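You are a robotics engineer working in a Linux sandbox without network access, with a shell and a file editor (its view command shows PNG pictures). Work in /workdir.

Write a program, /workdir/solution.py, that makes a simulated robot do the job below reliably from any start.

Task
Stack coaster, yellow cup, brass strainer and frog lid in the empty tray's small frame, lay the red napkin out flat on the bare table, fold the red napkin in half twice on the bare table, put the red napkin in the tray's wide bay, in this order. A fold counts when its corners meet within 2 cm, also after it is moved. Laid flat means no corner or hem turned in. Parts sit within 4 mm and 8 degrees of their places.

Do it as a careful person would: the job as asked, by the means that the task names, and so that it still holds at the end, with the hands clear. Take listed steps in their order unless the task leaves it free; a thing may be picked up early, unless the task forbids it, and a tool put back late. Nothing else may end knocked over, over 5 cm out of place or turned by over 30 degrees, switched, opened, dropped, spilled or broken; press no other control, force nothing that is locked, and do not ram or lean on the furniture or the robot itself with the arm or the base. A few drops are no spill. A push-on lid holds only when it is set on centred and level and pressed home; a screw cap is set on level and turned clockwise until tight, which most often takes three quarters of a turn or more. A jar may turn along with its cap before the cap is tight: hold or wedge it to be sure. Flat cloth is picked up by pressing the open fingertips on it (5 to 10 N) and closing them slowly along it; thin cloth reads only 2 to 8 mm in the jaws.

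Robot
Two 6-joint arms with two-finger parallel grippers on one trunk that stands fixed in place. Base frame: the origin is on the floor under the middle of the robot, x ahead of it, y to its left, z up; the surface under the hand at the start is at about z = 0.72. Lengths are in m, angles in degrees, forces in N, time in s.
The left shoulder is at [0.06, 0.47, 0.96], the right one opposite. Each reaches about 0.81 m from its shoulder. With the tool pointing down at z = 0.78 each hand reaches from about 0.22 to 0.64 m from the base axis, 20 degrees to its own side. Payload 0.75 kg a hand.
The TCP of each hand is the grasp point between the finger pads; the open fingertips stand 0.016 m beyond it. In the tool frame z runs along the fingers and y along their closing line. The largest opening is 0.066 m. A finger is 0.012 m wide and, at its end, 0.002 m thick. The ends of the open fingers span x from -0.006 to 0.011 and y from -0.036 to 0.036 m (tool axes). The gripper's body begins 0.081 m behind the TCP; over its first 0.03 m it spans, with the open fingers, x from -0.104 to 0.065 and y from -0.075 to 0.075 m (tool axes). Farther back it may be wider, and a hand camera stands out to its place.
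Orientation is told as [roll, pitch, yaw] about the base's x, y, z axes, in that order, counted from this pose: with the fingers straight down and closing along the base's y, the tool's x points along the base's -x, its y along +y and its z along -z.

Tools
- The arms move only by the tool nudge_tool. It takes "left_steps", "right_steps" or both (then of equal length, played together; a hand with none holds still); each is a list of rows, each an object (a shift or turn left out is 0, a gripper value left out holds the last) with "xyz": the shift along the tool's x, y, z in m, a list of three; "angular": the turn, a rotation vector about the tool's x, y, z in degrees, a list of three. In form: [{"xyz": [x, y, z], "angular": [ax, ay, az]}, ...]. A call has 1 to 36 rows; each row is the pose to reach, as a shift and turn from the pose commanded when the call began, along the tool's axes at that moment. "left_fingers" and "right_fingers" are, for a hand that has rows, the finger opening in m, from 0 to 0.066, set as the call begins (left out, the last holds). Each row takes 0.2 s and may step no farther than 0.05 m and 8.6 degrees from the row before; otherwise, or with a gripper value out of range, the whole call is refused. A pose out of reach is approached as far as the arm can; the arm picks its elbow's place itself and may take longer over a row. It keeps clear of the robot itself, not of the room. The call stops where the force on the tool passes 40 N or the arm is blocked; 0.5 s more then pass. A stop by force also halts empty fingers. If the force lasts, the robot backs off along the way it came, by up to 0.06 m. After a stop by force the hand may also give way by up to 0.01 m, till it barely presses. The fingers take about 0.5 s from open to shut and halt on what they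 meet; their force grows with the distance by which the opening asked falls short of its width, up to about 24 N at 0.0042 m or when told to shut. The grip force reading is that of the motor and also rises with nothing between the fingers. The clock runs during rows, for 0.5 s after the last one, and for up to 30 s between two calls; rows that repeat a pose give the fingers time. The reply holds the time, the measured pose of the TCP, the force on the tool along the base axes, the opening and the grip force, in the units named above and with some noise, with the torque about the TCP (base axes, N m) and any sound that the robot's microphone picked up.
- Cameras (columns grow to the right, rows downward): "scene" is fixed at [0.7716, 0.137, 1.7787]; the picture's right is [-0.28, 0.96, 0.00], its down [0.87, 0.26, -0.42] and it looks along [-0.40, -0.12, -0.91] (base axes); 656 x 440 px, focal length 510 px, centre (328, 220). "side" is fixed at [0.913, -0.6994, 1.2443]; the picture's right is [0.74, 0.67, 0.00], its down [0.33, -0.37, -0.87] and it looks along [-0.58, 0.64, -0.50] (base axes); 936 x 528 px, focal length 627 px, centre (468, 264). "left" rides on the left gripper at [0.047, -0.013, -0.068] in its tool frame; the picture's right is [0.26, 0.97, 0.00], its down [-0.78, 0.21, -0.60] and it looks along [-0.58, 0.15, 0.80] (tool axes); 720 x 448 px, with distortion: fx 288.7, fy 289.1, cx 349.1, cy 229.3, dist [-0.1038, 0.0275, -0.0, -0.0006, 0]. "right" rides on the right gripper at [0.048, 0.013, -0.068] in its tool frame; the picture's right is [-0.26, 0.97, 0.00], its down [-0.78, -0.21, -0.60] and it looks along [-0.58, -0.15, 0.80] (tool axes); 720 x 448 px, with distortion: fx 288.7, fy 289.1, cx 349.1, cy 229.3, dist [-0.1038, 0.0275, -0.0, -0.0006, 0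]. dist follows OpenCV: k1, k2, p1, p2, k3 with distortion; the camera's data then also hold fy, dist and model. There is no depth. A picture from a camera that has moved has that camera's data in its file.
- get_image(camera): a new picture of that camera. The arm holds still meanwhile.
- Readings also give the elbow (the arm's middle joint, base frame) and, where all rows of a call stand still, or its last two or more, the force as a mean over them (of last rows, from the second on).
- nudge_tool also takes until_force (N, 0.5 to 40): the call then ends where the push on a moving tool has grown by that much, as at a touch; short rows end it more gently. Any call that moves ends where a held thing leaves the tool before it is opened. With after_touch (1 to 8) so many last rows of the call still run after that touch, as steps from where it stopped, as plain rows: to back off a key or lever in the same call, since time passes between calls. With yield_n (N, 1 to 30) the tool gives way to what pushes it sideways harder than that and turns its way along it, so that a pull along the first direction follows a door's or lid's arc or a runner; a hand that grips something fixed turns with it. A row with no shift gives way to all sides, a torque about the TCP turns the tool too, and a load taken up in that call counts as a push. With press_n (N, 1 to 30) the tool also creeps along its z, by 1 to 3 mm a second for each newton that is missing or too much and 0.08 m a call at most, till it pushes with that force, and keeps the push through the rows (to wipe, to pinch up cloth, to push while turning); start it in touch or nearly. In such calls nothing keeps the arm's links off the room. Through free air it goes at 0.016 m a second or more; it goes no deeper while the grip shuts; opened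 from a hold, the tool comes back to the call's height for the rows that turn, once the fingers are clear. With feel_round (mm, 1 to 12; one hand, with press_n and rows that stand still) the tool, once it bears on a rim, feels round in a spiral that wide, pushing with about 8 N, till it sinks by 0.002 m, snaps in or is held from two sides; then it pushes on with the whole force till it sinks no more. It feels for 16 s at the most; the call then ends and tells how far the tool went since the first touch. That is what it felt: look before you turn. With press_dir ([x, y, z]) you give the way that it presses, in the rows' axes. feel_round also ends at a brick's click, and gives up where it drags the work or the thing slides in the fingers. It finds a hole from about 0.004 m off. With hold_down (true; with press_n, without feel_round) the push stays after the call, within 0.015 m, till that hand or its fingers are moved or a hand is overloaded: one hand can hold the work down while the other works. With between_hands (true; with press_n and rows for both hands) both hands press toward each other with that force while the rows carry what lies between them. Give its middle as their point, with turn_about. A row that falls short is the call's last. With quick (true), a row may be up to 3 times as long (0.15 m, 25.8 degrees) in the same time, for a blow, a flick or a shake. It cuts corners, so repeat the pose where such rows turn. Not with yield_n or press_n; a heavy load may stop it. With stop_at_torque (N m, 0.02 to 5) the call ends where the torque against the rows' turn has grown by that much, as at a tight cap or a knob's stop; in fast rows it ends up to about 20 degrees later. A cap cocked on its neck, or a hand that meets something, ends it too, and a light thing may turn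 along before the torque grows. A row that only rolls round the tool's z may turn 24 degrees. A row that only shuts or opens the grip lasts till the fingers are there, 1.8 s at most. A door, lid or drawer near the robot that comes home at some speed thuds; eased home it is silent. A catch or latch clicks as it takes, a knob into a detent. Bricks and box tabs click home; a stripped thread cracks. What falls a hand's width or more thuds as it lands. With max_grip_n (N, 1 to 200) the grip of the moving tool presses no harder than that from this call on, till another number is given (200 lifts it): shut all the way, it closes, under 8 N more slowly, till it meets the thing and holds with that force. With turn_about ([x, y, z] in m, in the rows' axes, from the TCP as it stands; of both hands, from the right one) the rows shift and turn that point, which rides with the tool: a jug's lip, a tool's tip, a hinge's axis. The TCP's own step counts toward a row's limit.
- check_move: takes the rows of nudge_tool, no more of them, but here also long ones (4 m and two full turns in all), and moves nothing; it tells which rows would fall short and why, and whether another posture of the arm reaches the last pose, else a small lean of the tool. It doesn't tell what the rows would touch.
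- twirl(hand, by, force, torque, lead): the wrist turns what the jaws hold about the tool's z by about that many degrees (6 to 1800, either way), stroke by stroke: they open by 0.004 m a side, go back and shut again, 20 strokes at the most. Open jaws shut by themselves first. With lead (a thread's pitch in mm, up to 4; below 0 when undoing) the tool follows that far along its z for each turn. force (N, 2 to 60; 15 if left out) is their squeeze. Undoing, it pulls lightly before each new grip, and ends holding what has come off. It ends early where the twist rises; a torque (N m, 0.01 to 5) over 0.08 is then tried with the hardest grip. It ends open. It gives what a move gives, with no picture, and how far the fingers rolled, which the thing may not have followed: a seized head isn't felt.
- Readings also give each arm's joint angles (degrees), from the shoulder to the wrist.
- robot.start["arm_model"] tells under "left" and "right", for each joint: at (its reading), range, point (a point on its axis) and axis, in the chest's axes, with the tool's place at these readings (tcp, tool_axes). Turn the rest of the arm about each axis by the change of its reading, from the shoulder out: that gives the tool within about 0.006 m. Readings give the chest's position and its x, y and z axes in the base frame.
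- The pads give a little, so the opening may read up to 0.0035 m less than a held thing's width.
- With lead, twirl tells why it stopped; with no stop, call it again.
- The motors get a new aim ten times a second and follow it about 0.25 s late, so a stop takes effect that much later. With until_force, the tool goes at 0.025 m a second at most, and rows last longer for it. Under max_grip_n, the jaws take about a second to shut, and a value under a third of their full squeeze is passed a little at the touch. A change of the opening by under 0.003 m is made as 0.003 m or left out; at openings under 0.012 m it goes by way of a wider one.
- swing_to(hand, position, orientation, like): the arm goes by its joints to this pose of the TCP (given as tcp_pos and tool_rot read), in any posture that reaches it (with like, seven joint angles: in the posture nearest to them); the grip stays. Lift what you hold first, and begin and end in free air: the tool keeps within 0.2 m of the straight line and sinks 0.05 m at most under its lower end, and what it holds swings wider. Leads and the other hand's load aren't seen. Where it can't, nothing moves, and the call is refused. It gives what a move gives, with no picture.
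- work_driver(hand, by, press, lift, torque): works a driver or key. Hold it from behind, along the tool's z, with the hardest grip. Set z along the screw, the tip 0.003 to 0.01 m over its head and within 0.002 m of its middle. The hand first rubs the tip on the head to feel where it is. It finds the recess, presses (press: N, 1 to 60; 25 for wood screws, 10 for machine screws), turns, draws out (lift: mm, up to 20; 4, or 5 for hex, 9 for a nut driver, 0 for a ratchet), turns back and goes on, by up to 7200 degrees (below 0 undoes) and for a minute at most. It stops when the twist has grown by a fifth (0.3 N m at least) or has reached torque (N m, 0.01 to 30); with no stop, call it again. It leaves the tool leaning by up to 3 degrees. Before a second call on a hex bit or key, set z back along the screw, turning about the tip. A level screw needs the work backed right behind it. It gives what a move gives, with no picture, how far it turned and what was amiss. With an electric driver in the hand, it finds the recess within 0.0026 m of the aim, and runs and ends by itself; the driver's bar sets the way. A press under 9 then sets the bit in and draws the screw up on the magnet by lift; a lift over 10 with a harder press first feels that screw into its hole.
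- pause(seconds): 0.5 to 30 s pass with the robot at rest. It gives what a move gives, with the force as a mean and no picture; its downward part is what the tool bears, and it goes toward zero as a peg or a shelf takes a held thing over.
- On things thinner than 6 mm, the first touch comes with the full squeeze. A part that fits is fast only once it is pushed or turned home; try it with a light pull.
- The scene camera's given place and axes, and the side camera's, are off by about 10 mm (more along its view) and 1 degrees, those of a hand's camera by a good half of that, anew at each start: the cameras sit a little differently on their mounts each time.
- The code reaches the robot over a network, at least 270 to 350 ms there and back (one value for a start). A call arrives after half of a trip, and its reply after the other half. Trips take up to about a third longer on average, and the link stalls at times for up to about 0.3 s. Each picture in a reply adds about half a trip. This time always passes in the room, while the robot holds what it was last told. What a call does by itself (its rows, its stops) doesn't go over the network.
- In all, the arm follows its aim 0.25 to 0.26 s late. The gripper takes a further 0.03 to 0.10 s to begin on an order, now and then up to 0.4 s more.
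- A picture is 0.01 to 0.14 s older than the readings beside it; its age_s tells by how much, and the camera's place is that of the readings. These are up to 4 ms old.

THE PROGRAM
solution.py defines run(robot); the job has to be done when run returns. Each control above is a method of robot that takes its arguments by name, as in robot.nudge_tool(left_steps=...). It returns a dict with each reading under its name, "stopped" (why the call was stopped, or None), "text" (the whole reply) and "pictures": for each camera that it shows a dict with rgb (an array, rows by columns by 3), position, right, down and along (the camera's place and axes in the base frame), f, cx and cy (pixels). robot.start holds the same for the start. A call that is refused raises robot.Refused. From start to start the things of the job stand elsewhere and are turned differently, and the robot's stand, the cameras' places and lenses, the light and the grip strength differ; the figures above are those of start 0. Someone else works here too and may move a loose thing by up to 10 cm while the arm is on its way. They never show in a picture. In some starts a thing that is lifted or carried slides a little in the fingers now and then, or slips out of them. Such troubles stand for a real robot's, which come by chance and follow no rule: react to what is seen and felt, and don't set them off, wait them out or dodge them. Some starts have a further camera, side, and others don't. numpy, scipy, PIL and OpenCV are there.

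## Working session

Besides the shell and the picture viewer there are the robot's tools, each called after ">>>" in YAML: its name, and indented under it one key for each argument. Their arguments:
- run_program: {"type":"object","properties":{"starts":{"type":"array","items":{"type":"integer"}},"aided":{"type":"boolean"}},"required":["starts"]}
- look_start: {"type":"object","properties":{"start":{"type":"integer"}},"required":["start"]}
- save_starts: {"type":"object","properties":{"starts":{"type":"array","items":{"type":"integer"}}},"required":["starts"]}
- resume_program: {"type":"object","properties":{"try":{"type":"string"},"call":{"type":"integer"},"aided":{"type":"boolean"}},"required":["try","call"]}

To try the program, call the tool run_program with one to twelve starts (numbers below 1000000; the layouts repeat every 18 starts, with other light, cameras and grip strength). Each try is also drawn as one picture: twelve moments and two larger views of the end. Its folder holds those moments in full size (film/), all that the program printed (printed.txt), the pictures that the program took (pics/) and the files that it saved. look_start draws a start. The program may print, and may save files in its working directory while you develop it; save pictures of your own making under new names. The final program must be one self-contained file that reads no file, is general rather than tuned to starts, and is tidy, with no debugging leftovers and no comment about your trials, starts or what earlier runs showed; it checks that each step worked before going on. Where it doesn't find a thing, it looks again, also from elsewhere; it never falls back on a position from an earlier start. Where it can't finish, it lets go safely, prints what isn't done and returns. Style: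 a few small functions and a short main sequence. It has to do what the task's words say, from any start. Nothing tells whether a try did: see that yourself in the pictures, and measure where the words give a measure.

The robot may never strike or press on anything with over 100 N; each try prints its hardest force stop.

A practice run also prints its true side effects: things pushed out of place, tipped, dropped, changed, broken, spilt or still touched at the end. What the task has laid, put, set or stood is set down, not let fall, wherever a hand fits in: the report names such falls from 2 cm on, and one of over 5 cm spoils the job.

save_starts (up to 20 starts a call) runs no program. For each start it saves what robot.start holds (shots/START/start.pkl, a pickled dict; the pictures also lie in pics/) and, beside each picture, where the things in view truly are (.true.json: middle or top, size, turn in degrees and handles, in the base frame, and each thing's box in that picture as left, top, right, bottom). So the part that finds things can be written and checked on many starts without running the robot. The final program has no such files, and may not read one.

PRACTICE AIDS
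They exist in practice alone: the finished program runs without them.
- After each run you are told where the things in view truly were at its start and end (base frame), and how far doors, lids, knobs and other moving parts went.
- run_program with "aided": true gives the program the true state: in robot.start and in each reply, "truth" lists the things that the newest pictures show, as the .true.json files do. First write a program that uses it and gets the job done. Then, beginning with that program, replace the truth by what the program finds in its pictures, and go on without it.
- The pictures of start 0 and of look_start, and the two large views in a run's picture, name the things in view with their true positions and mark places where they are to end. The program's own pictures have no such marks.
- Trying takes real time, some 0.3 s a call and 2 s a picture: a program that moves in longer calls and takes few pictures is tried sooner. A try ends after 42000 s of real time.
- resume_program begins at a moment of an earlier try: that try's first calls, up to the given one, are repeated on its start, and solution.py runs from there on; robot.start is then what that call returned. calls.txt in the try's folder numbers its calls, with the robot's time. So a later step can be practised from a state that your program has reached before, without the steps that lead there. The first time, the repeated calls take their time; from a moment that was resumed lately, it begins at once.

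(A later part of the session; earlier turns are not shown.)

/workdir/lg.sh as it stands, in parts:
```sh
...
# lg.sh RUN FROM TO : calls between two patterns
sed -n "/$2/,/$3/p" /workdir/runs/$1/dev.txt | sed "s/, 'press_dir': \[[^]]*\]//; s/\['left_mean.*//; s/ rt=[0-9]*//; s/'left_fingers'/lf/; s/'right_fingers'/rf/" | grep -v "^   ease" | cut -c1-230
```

```bash
cd /workdir; grep -v -E "^ +(miss|ease)" runs/225_start289/dev.txt | awk '/RES final/{exit} {print}' | grep -E "fingers|scene|left the" | sed 's/, /,/g; s/rt=[0-9]* //; s/left_fingers/lf/; s/\[.left_mean.*//' | cut -c1-150 | head -64; cat tmp/s2.py; cat tmp/rs.py
```

```text
#1 t=4.8 20 {'lf': 0.066,'right_fingers': 0.066} l:[0.1604,0.2224,0.9856][0.5,-0.2,-69.8] F[2.2,-6.0,0.7] w0.066 r:[0.1601,-0.2215,0.9867][-0.4,-0.4,6
#2 pic {'camera': 'scene'}
#26 t=65.7 21 {'lf': 0.066} l:[0.4994,0.2987,0.7889][16.7,-41.3,-8.0] F[-5.4,2.8,4.1] w0.066  
#28 t=72.3 25 {'lf': 0.066,'right_fingers': 0.066} l:[0.1517,0.2218,0.9859][-2.0,0.6,-68.2] F[-1.5,4.4,-3.5] w0.066 r:[0.1591,-0.2269,0.987][-1.0,1.8,
#29 pic {'camera': 'scene'}
#30 t=80.0 27 {'lf': 0.066} l:[0.588,0.2604,0.8164][-1.8,-21.3,21.9] F[0.3,-1.0,3.4] w0.066  
#32 t=82.6 6 {'lf': 0.066} l:[0.6464,0.2807,0.7722][-0.5,-23.5,22.3] F[-13.2,6.3,2.7] w0.066  
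#38 t=89.2 3 {'lf': 0.066} l:[0.6437,0.2835,0.7653][-1.9,-22.8,22.2] F[12.2,-5.4,-5.7] w0.066  
#39 t=95.8 27 {'lf': 0.066} l:[0.2213,0.2323,0.9731][-0.6,-4.6,-55.2] F[3.9,-6.3,-0.4] w0.066  
#40 t=97.7 5 {'lf': 0.066} l:[0.1509,0.222,0.9887][-1.1,-0.7,-68.1] F[1.2,-2.5,-3.7] w0.066  
#41 pic {'camera': 'scene'}
#42 t=105.3 27 {'lf': 0.066} l:[0.5883,0.2614,0.8174][-1.5,-21.5,22.3] F[0.6,-0.6,2.9] w0.066  
#44 t=107.9 6 {'lf': 0.066} l:[0.6461,0.2809,0.7715][-0.5,-23.4,22.3] F[-12.9,5.4,2.7] w0.066  
#50 t=114.3 3 {'lf': 0.066} l:[0.643,0.2815,0.7657][-1.9,-22.3,22.4] F[14.8,-5.8,-7.1] w0.066  
#51 t=120.7 27 {'lf': 0.066} l:[0.2205,0.2307,0.9738][-0.8,-4.4,-55.6] F[4.4,-6.4,-0.6] w0.066  
#52 t=122.5 5 {'lf': 0.066} l:[0.151,0.2239,0.9912][-1.2,-0.9,-68.3] F[0.2,-2.4,-4.2] w0.066  
#53 pic {'camera': 'scene'}
#54 t=130.2 27 {'lf': 0.066} l:[0.5881,0.2545,0.8158][-1.0,-21.6,24.7] F[0.5,-0.5,4.5] w0.066  
#56 t=132.8 6 {'lf': 0.066} l:[0.6463,0.2829,0.7708][-1.5,-22.9,25.2] F[-11.2,5.7,3.4] w0.066  
#61 t=138.5 1 {'max_grip_n': 22,'lf': 0.0} l:[0.6444,0.2815,0.7397][-2.2,-22.7,25.3] F[-6.9,2.5,2.6] w0.0563  
#86 t=180.1 1 {'lf': 0.0638} l:[0.4005,0.2191,0.7559][1.8,-23.9,-177.4] F[1.0,-0.1,0.7] w0.0638  
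#88 t=182.9 2 {'lf': 0.066} l:[0.3991,0.2201,0.8048][1.5,-24.2,-177.3] F[2.2,-0.9,-5.4] w0.0638  
#94 t=199.2 8 {'lf': 0.066} l:[0.5325,0.2112,0.8619][-3.0,-8.9,-25.7] F[-6.4,2.4,2.2] w0.0638  
#96 t=201.3 4 {'lf': 0.066} l:[0.5703,0.1935,0.8288][-3.0,-9.9,-25.6] F[-12.7,6.1,0.6] w0.0638  
#101 t=207.3 1 {'max_grip_n': 22,'lf': 0.0} l:[0.5672,0.1945,0.7707][-2.9,-9.9,-25.4] F[0.7,0.3,1.2] w0.053  
#119 t=229.5 1 {'lf': 0.0607} l:[0.3865,0.2262,0.7955][-3.8,-12.0,-32.9] F[2.5,-1.5,3.1] w0.0607  
#121 t=232.3 2 {'lf': 0.066} l:[0.3865,0.2234,0.8451][-4.1,-12.4,-33.5] F[0.2,-0.4,-5.8] w0.0658  
#126 t=244.6 10 {'lf': 0.066} l:[0.3634,0.2382,0.8868][-2.7,-4.6,-34.0] F[7.2,-6.2,-2.1] w0.0658  
#128 t=246.8 4 {'lf': 0.066} l:[0.3828,0.2232,0.8438][-2.5,-4.5,-34.0] F[-4.8,4.0,2.2] w0.0658  
#133 t=253.0 1 {'max_grip_n': 22,'lf': 0.0} l:[0.383,0.2255,0.7886][-1.9,-4.7,-33.0] F[-0.2,0.5,4.4] w0.0525  
#146 t=267.0 1 {'lf': 0.0605} l:[0.3897,0.2247,0.7884][-0.7,-2.8,-33.3] F[1.1,-0.1,3.9] w0.0605  
#148 t=269.8 2 {'lf': 0.066} l:[0.3893,0.2247,0.8392][-0.9,-3.0,-33.6] F[0.8,-0.5,-4.8] w0.066  
#153 t=282.0 10 {'lf': 0.066} l:[0.3693,0.2392,0.8874][-2.7,-4.7,-33.2] F[5.4,-3.4,-3.6] w0.066  
#155 t=284.1 4 {'lf': 0.066} l:[0.3895,0.2246,0.8471][-2.5,-4.5,-33.1] F[-5.6,4.8,1.9] w0.066  
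#160 t=290.5 1 {'max_grip_n': 22,'lf': 0.0} l:[0.3905,0.2249,0.7901][-2.1,-4.8,-32.6] F[0.4,0.6,5.5] w0.0527  
#172 t=304.5 1 {'lf': 0.0607} l:[0.388,0.2263,0.7899][-2.2,-8.2,-32.6] F[1.3,-1.0,1.7] w0.0607  
#174 t=307.2 2 {'lf': 0.066} l:[0.3893,0.2237,0.8397][-2.5,-8.7,-32.6] F[0.5,-0.3,-6.0] w0.0658  
#179 t=321.2 10 {'lf': 0.066} l:[0.4614,0.1153,0.8599][-2.9,-4.6,-38.5] F[-1.0,1.8,2.3] w0.0658  
#181 t=323.4 4 {'lf': 0.066} l:[0.4819,0.0973,0.8086][-2.8,-4.5,-38.7] F[-9.6,8.0,2.8] w0.0658  
#186 t=329.5 1 {'max_grip_n': 22,'lf': 0.0} l:[0.4808,0.101,0.7603][-2.4,-4.6,-38.4] F[-3.1,2.6,2.0] w0.0512  
#197 t=344.3 1 {'lf': 0.0592} l:[0.3883,0.2247,0.8116][0.3,-4.2,-33.4] F[-1.0,0.7,2.7] w0.0592  
#199 t=347.0 2 {'lf': 0.066} l:[0.389,0.2247,0.8578][0.1,-4.0,-33.6] F[0.2,-0.6,-6.4] w0.066  
#204 t=361.1 10 {'lf': 0.066} l:[0.3677,0.2378,0.9142][-2.7,-4.6,-33.6] F[7.3,-6.2,-0.5] w0.066  
#205 t=362.8 4 {'lf': 0.066} l:[0.3898,0.2251,0.859][-2.5,-4.4,-33.3] F[-6.2,4.6,1.2] w0.066  
#209 t=368.1 1 {'max_grip_n': 22,'lf': 0.0} l:[0.3864,0.2256,0.8112][-2.3,-4.2,-33.0] F[-1.2,1.1,3.5] w0.0532  
#220 t=380.5 1 {'lf': 0.0612} l:[0.3795,0.2276,0.8151][-1.7,-7.1,-32.8] F[-0.3,0.5,3.2] w0.0612  
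#222 t=383.2 2 {'lf': 0.066} l:[0.3792,0.2252,0.8654][-2.1,-7.4,-33.1] F[1.3,-0.4,-5.5] w0.066  
#227 t=398.0 14 {'lf': 0.066} l:[0.3601,0.1242,0.8411][-2.4,-4.7,-45.9] F[0.8,-1.0,2.5] w0.066  
#229 t=400.6 6 {'lf': 0.066} l:[0.3778,0.1082,0.7747][-2.1,-4.3,-45.5] F[-5.2,6.8,2.8] w0.066  
#234 t=406.6 1 {'max_grip_n': 22,'lf': 0.0} l:[0.3777,0.1066,0.7419][-2.1,-4.8,-45.7] F[-4.3,5.5,2.9] w0.0505  
#248 t=426.1 1 {'lf': 0.0585} l:[0.3879,0.2253,0.8217][-1.1,-5.9,-3.5] F[-0.6,0.8,2.5] w0.0585  
#250 t=428.8 2 {'lf': 0.066} l:[0.3874,0.2238,0.8725][-1.6,-6.2,-4.0] F[0.6,-0.7,-5.2] w0.066  
#255 t=442.0 10 {'lf': 0.066} l:[0.3665,0.2387,0.918][-2.7,-4.8,-33.0] F[8.0,-4.8,-0.9] w0.066  
#256 t=444.1 6 {'lf': 0.066} l:[0.3872,0.2267,0.8489][-2.4,-4.5,-33.2] F[-5.7,3.8,3.0] w0.066  
#260 t=449.4 1 {'max_grip_n': 22,'lf': 0.0} l:[0.387,0.2292,0.8182][-2.4,-4.2,-32.8] F[0.1,-0.4,4.4] w0.0515  
#273 t=465.1 1 {'lf': 0.0595} l:[0.3796,0.2243,0.8112][-5.6,-4.1,-3.0] F[0.5,1.0,2.6] w0.0595  
#275 t=467.8 2 {'lf': 0.066} l:[0.3794,0.2216,0.8608][-5.8,-3.6,-3.1] F[0.3,-0.3,-6.3] w0.066  
#280 t=482.6 10 {'lf': 0.066} l:[0.3638,0.2414,0.9158][-2.6,-4.6,-33.8] F[5.1,-4.6,-2.3] w0.066  
#281 t=484.7 6 {'lf': 0.066} l:[0.3867,0.2258,0.8481][-2.3,-4.4,-33.2] F[-5.1,4.1,2.5] w0.066  
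#285 t=490.1 1 {'max_grip_n': 22,'lf': 0.0} l:[0.3839,0.2271,0.8171][-2.2,-4.6,-33.0] F[-1.2,1.3,2.7] w0.052  
#309 t=517.9 1 {'lf': 0.0597} l:[0.3844,0.2219,0.8152][-0.9,-7.6,-3.6] F[1.1,-2.1,8.1] w0.0597  
#311 t=520.6 2 {'lf': 0.066} l:[0.3822,0.2239,0.8597][-0.6,-7.3,-4.2] F[-0.5,-0.2,-6.4] w0.0658  
#316 t=535.5 20 {'lf': 0.066} l:[0.1547,0.2188,0.988][-2.3,0.0,-68.0] F[3.5,-5.3,-0.5] w0.0658  
#317 pic {'camera': 'scene'}
from rs import *
import re
run='runs/'+sys.argv[1].replace('_','_start')
rig,V,T=resurvey(run)
for th,n in zip(THINGS,NAMES): print(th.name, ((th.place-np.array(V[0].T[n]['centre']))*1000)[:2].round(1) if n in V[0].T else None,end='; ')
print()
L=[l for l in open(run+'/dev.txt') if l.startswith('#')]
for v in V:
    if v.n<40 or v.n>int(sys.argv[2]): continue
    prev=[l for l in L if int(l.split()[0][1:])<v.n and ' t=' in l][-1]
    w=re.findall(r'w(0\.\d+)',prev)
    t=np.array(v.T['guest tray']['centre'])+[0,-.094,0]
    print(v.n,v.mount.side[0],w,[(n[:1]+n.split()[-1][:2],((np.array(v.T[n]['centre'])-t)*1000)[:2].round(0).tolist(),round((v.T[n]['foot_top_z'][0]-.72)*1000),v.T[n]['tilt']) for n in list(NAMES)[2:] if norm((np.array(v.T[n]['centre'])-t)[:2])<.04 or n=='brass strainer'])
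from lib import *
def resurvey(run):
    rig,V,T=loadrun(run); it=iter(V)
    rig.look=lambda arm=None: next(it); rig.travel=lambda *a,**k: True
    survey(rig); return rig,V,T
```

```bash
cd /workdir; python3 tmp/s2.py 225_289 126 | cut -c1-170; grep -v -E "^ +ease" runs/225_start289/dev.txt | awk '/^#63 /{c=1} /^#87 /{exit} c' | sed 's/, /,/g; s/rt=[0-9]* //; s/left_fingers/lf/; s/\[.left_mean.*//' | cut -c1-130 | paste -sd' ' | sed 's/ #/\n#/g; s/  */ /g'; cat tmp/s3.py
```

```text
tray [5.  1.2]; dish [ 8.8 -1.4]; coaster [6.5 2.7]; cup [7.  2.3]; strainer [5.8 1.4]; lid [6.3 0.3]; 
41 s ['0.066'] [('bst', [95.0, -128.0], 0, 0)]
43 l ['0.066'] [('bst', [95.0, -128.0], 0, 0)]
45 l ['0.066'] [('bst', [95.0, -128.0], 0, 0)]
53 s ['0.066'] [('bst', [95.0, -128.0], 0, 0)]
55 l ['0.066'] [('bst', [95.0, -128.0], 0, 0)]
57 l ['0.066'] [('bst', [95.0, -128.0], 0, 0)]
67 l ['0.056'] [('wco', [2.0, -2.0], 39, 1), ('bst', [95.0, -128.0], 0, 0)]
69 l ['0.056'] [('wco', [6.0, -4.0], 32, 1), ('bst', [95.0, -128.0], 0, 0)]
91 l ['0.0638'] [('wco', [10.0, -5.0], 6, 4), ('bst', [95.0, -127.0], 0, 0)]
93 l ['0.0638'] [('wco', [10.0, -5.0], 6, 4), ('bst', [95.0, -127.0], 0, 0)]
95 l ['0.0638'] [('wco', [10.0, -5.0], 6, 4), ('bst', [95.0, -127.0], 0, 0)]
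97 l ['0.0638'] [('wco', [10.0, -5.0], 6, 4), ('bst', [95.0, -127.0], 0, 0)]
105 l ['0.0527'] [('wco', [10.0, -5.0], 6, 4), ('ycu', [2.0, -3.0], 50, 1), ('bst', [95.0, -127.0], 0, 0)]
107 l ['0.0527'] [('wco', [10.0, -5.0], 6, 4), ('ycu', [-1.0, -1.0], 39, 1), ('bst', [95.0, -127.0], 0, 0)]
123 l ['0.0658'] [('wco', [9.0, -5.0], 6, 4), ('ycu', [-6.0, 0.0], 23, 4), ('bst', [95.0, -127.0], 0, 0)]
125 l ['0.0658'] [('wco', [9.0, -5.0], 6, 4), ('ycu', [-6.0, 0.0], 23, 4), ('bst', [95.0, -127.0], 0, 0)]
#63 t=149.6 27 {} l:[0.5413,0.2648,0.8153][6.4,-18.1,-55.9] F[10.2,-4.5,-5.9] w0.056 
#64 t=155.8 27 {} l:[0.4299,0.232,0.7851][2.2,-25.0,-151.2] F[-7.8,2.8,2.8] w0.056 
#65 t=158.1 7 {} l:[0.3933,0.2232,0.7816][1.8,-25.4,-177.4] F[1.4,0.0,0.7] w0.056 miss l [ 2.8 -0. 2.4]
#66 t=159.1 1 {} l:[0.391,0.2231,0.784][1.4,-26.1,-177.5] F[-6.5,4.5,0.2] w0.056 miss l [ 0.3 0. -1.1]
#67 pic {'camera': 'left'}
#68 t=160.9 2 {} l:[0.3946,0.2211,0.7764][1.2,-25.2,-177.3] F[-2.2,1.6,1.7] w0.056 miss l [ 2.1 -1.4 4.6]
#69 pic {'camera': 'left'}
#70 t=162.6 2 {} l:[0.3933,0.2226,0.7581][0.9,-25.2,-177.1] F[0.5,-0.7,3.3] w0.056 miss l [-1.2 0.4 -0.7]
#71 t=163.7 1 {} l:[0.3959,0.2214,0.7566][1.0,-24.9,-177.1] F[-7.9,4.8,1.7] w0.056 miss l [ 1.5 -0.9 -1. ]
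#72 t=164.8 1 {} l:[0.393,0.2231,0.7549][0.4,-25.3,-176.5] F[8.7,-4.7,-6.1] w0.056 miss l [-1.5 1. -1.2]
#73 t=165.8 1 {} l:[0.394,0.2217,0.7546][0.8,-24.8,-177.0] F[-5.0,3.1,2.1] w0.056 miss l [-0.4 -0.6 0.2]
#74 t=166.8 1 {} l:[0.3947,0.2209,0.7542][1.3,-24.8,-177.1] F[-8.9,4.6,6.6] w0.0558 miss l [ 0.2 -1.5 3.3]
#75 t=167.9 1 {} l:[0.3956,0.2216,0.7578][0.9,-25.0,-176.6] F[1.5,-1.1,-6.8] w0.0558 miss l [ 1.1 -0.7 -1. ]
#76 t=168.9 1 {} l:[0.3934,0.2227,0.7569][1.0,-25.1,-177.1] F[9.4,-5.9,-6.5] w0.0558 miss l [-1.1 0.5 -0.4]
#77 t=170.0 1 {} l:[0.3962,0.2216,0.7592][1.0,-24.8,-176.9] F[-7.3,4.4,2.5] w0.0558 miss l [ 1.8 -0.7 2.8]
#78 t=171.0 1 {} l:[0.3929,0.2239,0.7568][0.5,-25.4,-176.7] F[-2.9,1.0,1.2] w0.0558 miss l [-1.6 1.8 -1.8]
#79 t=172.2 1 {} l:[0.3946,0.2215,0.7566][1.0,-24.8,-177.0] F[-6.0,3.9,1.8] w0.0558 miss l [ 0.2 -0.8 0.2]
#80 t=173.4 2 {} l:[0.3953,0.221,0.7538][1.4,-24.8,-177.6] F[-6.3,3.7,5.1] w0.0558 miss l [ 0.8 -1.3 2.9]
#81 t=174.5 1 {} l:[0.3931,0.2223,0.7556][0.7,-25.4,-176.9] F[7.6,-4.3,-7.4] w0.0558 miss l [-1.5 0.1 -3.2]
#82 t=175.5 1 {} l:[0.3937,0.2221,0.7564][0.9,-25.2,-177.1] F[10.4,-6.7,-6.8] w0.0558 miss l [-0.8 -0.1 1.3]
#83 t=176.6 1 {} l:[0.3939,0.2223,0.7565][0.7,-25.1,-176.7] F[3.4,-2.3,-4.8] w0.0558 miss l [-0.6 0.1 0.6]
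#84 t=177.8 2 {} l:[0.3967,0.2209,0.7546][1.2,-24.4,-177.0] F[-7.5,4.0,2.7] w0.0558 miss l [ 2.4 -1.5 3.7]
#85 t=178.8 1 {} l:[0.3994,0.2192,0.7556][1.5,-24.0,-177.2] F[-6.5,4.1,0.2] w0.0558 miss l [ 2.8 -1.8 1. ]
#86 t=180.1 1 {'lf': 0.0638} l:[0.4005,0.2191,0.7559][1.8,-23.9,-177.4] F[1.0,-0.1,0.7] w0.0638 
from rs import *
run='runs/'+sys.argv[1].replace('_','_start')
rig,V,T=resurvey(run); N={v.n:v for v in V}
part=eval(sys.argv[2]); ims=[]
for a in map(int,sys.argv[3:]):
    views=[N[a],N[a+2]]
    TRAY.put(TRAY.pose, TRAY.LYING / 4); part.put(seat(part))
    TRAY.fit([view.without(part) for view in views])
    shape, sway = BORE if part is STRAINER else part, .12 if part is CUP else .005
    shape.put(seat(part), np.array([.003, .003, .001, sway, sway, .03]))
    print(a,shape.fit(views, (8, 5, 4, 3)),shape.error*1000)
    ims+=[draw(v,[shape,TRAY]) for v in views]
cv2.imwrite('tmp/v.png',np.hstack(ims[:2]))
```

```bash
cd /workdir; python3 tmp/s3.py 225_289 COASTER 91; sed -n '/^class Thing/,/^def /p' src/c_vision.py | head -130
```

```text
91 0.5104166666666667 [-1.156  0.248 -0.266 -0.276  0.273  6.077]
class Thing:
    """A thing of the job: its outline, its colour and where it is thought to be."""

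    # How freely a fit may shift and turn it.
    LYING = np.array([.03, .03, 0, 0, 0, .2])
    LOOSE = np.array([.004, .004, .004, .06, .06, .03])

    def __init__(self, name, rings, colour, height, contrast=lambda warmth, *tints: warmth):
        """rings: half length, half width, corner radius and height of its sections, in mm.

        colour tells how like it the tints are at that height; contrast falls across its outline.
        """
        self.name, self.colour, self.height, self.contrast = name, colour, height, contrast
        self.half = np.max(rings, 0)[:2] / 1000
        self.corner = max(rings)[2] / 1000
        self.round = self.corner >= self.half.max()
        angles = np.radians(np.concatenate([np.linspace(0, 90, 9) + 90 * k for k in range(4)]))
        signs = np.repeat([[1, 1], [-1, 1], [-1, -1], [1, -1]], 9, 0)
        self.hull = np.vstack([np.c_[signs * [a - r, b - r] + r * np.c_[np.cos(angles), np.sin(angles)], [z] * 36]
                               for a, b, r, z in rings]) / 1000
        self.put(np.eye(4))

    def put(self, pose, spread=LYING):
        self.seat, self.error = pose, np.zeros(6)
        self.SPREAD = spread * [1, 1, 1, 1, 1, not self.round]

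    @property
    def pose(self):
        return nudged(self.seat, self.error)

    @property
    def place(self):
        return self.pose[:3, 3]

    @property
    def yaw(self):
        return heading(self.pose[:3, 0])

    def spot(self, view, low, high, cell=0.003, yaw=None):
        """The best match of its colour and outline in an area: the pose and a score up to 1."""
        rim = self.half.max() * 1.5
        points = grid(np.array(low[:2]) - rim, np.array(high[:2]) + rim, cell, self.height)
        tints, seen = view.from_above(points)
        likeness = np.clip(self.colour(*np.moveaxis(tints, -1, 0)), 0, 1).astype(np.float32) * seen
        reach = np.arange(-int(rim / cell), int(rim / cell) + 1) * cell
        offsets, edge = np.dstack(np.meshgrid(reach, reach, indexing="ij")), len(reach) // 2
        best = (None, -1)
        turns = np.arange(-45, 45 if self.half[0] == self.half[1] else 135, 6) if yaw is None else [yaw - 5, yaw, yaw + 5]
        for yaw in [0] if self.round else turns:
            beyond = np.abs(offsets @ level([0, 0, 0], yaw)[:2, :2]) - self.half + self.corner
            out = norm(np.maximum(beyond, 0)) - self.corner
            inner, outer = (out <= 0).astype(np.float32), ((out > .004) & (out < .013)).astype(np.float32)
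            inside, around, shown = (cv2.filter2D(image, -1, part / part.sum())[edge:-edge, edge:-edge] for image, part
                                     in ((likeness, inner), (likeness, outer), (seen.astype(np.float32), outer)))
            score = inside - around - (1 - shown) / 2
            at = np.unravel_index(score.argmax(), score.shape)
            if score[at] > best[1]:
                best = level(at_height(points[edge:, edge:][at], 0), yaw), score[at]
        return best

    def edges(self, view, reach):
        """A term that tells how far its outline lies from the edges seen within reach pixels, and their share."""
        away = apply(self.pose, self.hull) - view.pose[:3, 3]
        corners = self.hull[cv2.convexHull((away[:, :2] / -away[:, 2:] * 1000).astype(np.float32), returnPoints=False)[:, 0]]
        sides = np.roll(corners, -1, 0) - corners
        run = np.r_[0, np.cumsum(norm(sides))]
        marks = np.linspace(0, run[-1], 48 if self.half.max() < .05 else 120, endpoint=False)
        index = np.searchsorted(run, marks, "right") - 1
        points = corners[index] + unit(sides[index]) * (marks - run[index])[:, None]
        pixels = view.project(apply(self.pose, points))
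        outward = unit(view.project(apply(self.pose, points + unit(sides[index]) * 1e-4)) - pixels) @ [[0, 1], [-1, 0]]
        steps = np.arange(-reach, reach + 0.1, 0.5)
        lines = pixels[:, None] + outward[:, None] * steps[:, None]
        image = self.contrast(sample(view.warmth, lines), *np.moveaxis(sample(view.tints, lines) - view.mount.wood, -1, 0))
        fall = -ndimage.gaussian_filter1d(image, 2, order=1) * (sample(view.clear, lines) > .99)
        peak = np.argmax(fall * np.exp(-0.5 * (steps / reach) ** 2), 1).clip(1, len(steps) - 2)
        before, top, after = (fall[np.arange(len(peak)), peak + k] for k in (-1, 0, 1))
        offset = steps[peak] + 0.25 * np.clip((before - after) / np.minimum(before - 2 * top + after, -1e-9), -1, 1)
        shown = sample(view.clear, lines[:, ::max(1, len(steps) // 2)]).min(1) > .99
        good = shown & (top > 0.004)
        points, outward, found = points[good], outward[good], (pixels + outward * offset[:, None])[good]
        share = np.sum(good & (np.abs(offset) < 1.5)) / max(shown.sum(), 0.4 * len(good))
        return (lambda: dot(view.project(apply(self.pose, points)) - found, outward), view.mount, self), share

    def fit(self, views, reaches=(16, 10, 6, 4, 3)):
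        """Moves it onto its edges in the pictures. Tells the share of its visible outline that matches."""
        for reach in reaches:
            adjust([self.edges(view, reach)[0] for view in views], [self], max(reach / 5, 0.6), rounds=2)
        return np.mean([self.edges(view, 4)[1] for view in views])

    def seek(self, views, pose, spread):
        """Fits it from places round a pose, until one matches well or else keeping the best."""
        fits = []
        for by in [0 * UP] + [toward(way) * far for far in (.007, .015) for way in range(0, 360, 60)]:
            self.put(shifted(pose, by), spread)
            fits.append((self.fit(views), self.pose))
            if fits[-1][0] > .75:
                break
        share, pose = max(fits, key=lambda fit: fit[0])
        self.put(pose, spread)
        return share


def turned(*profile):
```

View /workdir/tmp/v.png

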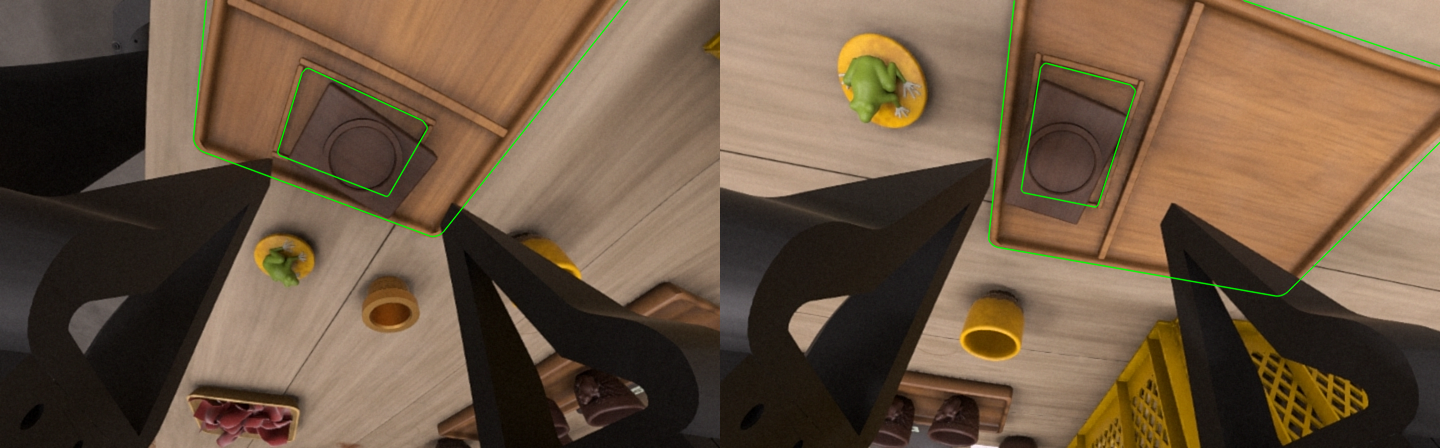

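```bash
cd /workdir; python3 tmp/crop.py '225_293 225_294 223_271 223_272 223_275 222_262 224_284 224_282 225_296' 'grips:0:right:0' 3 '(60,0,660,340)'
```

```text
(no output)
```

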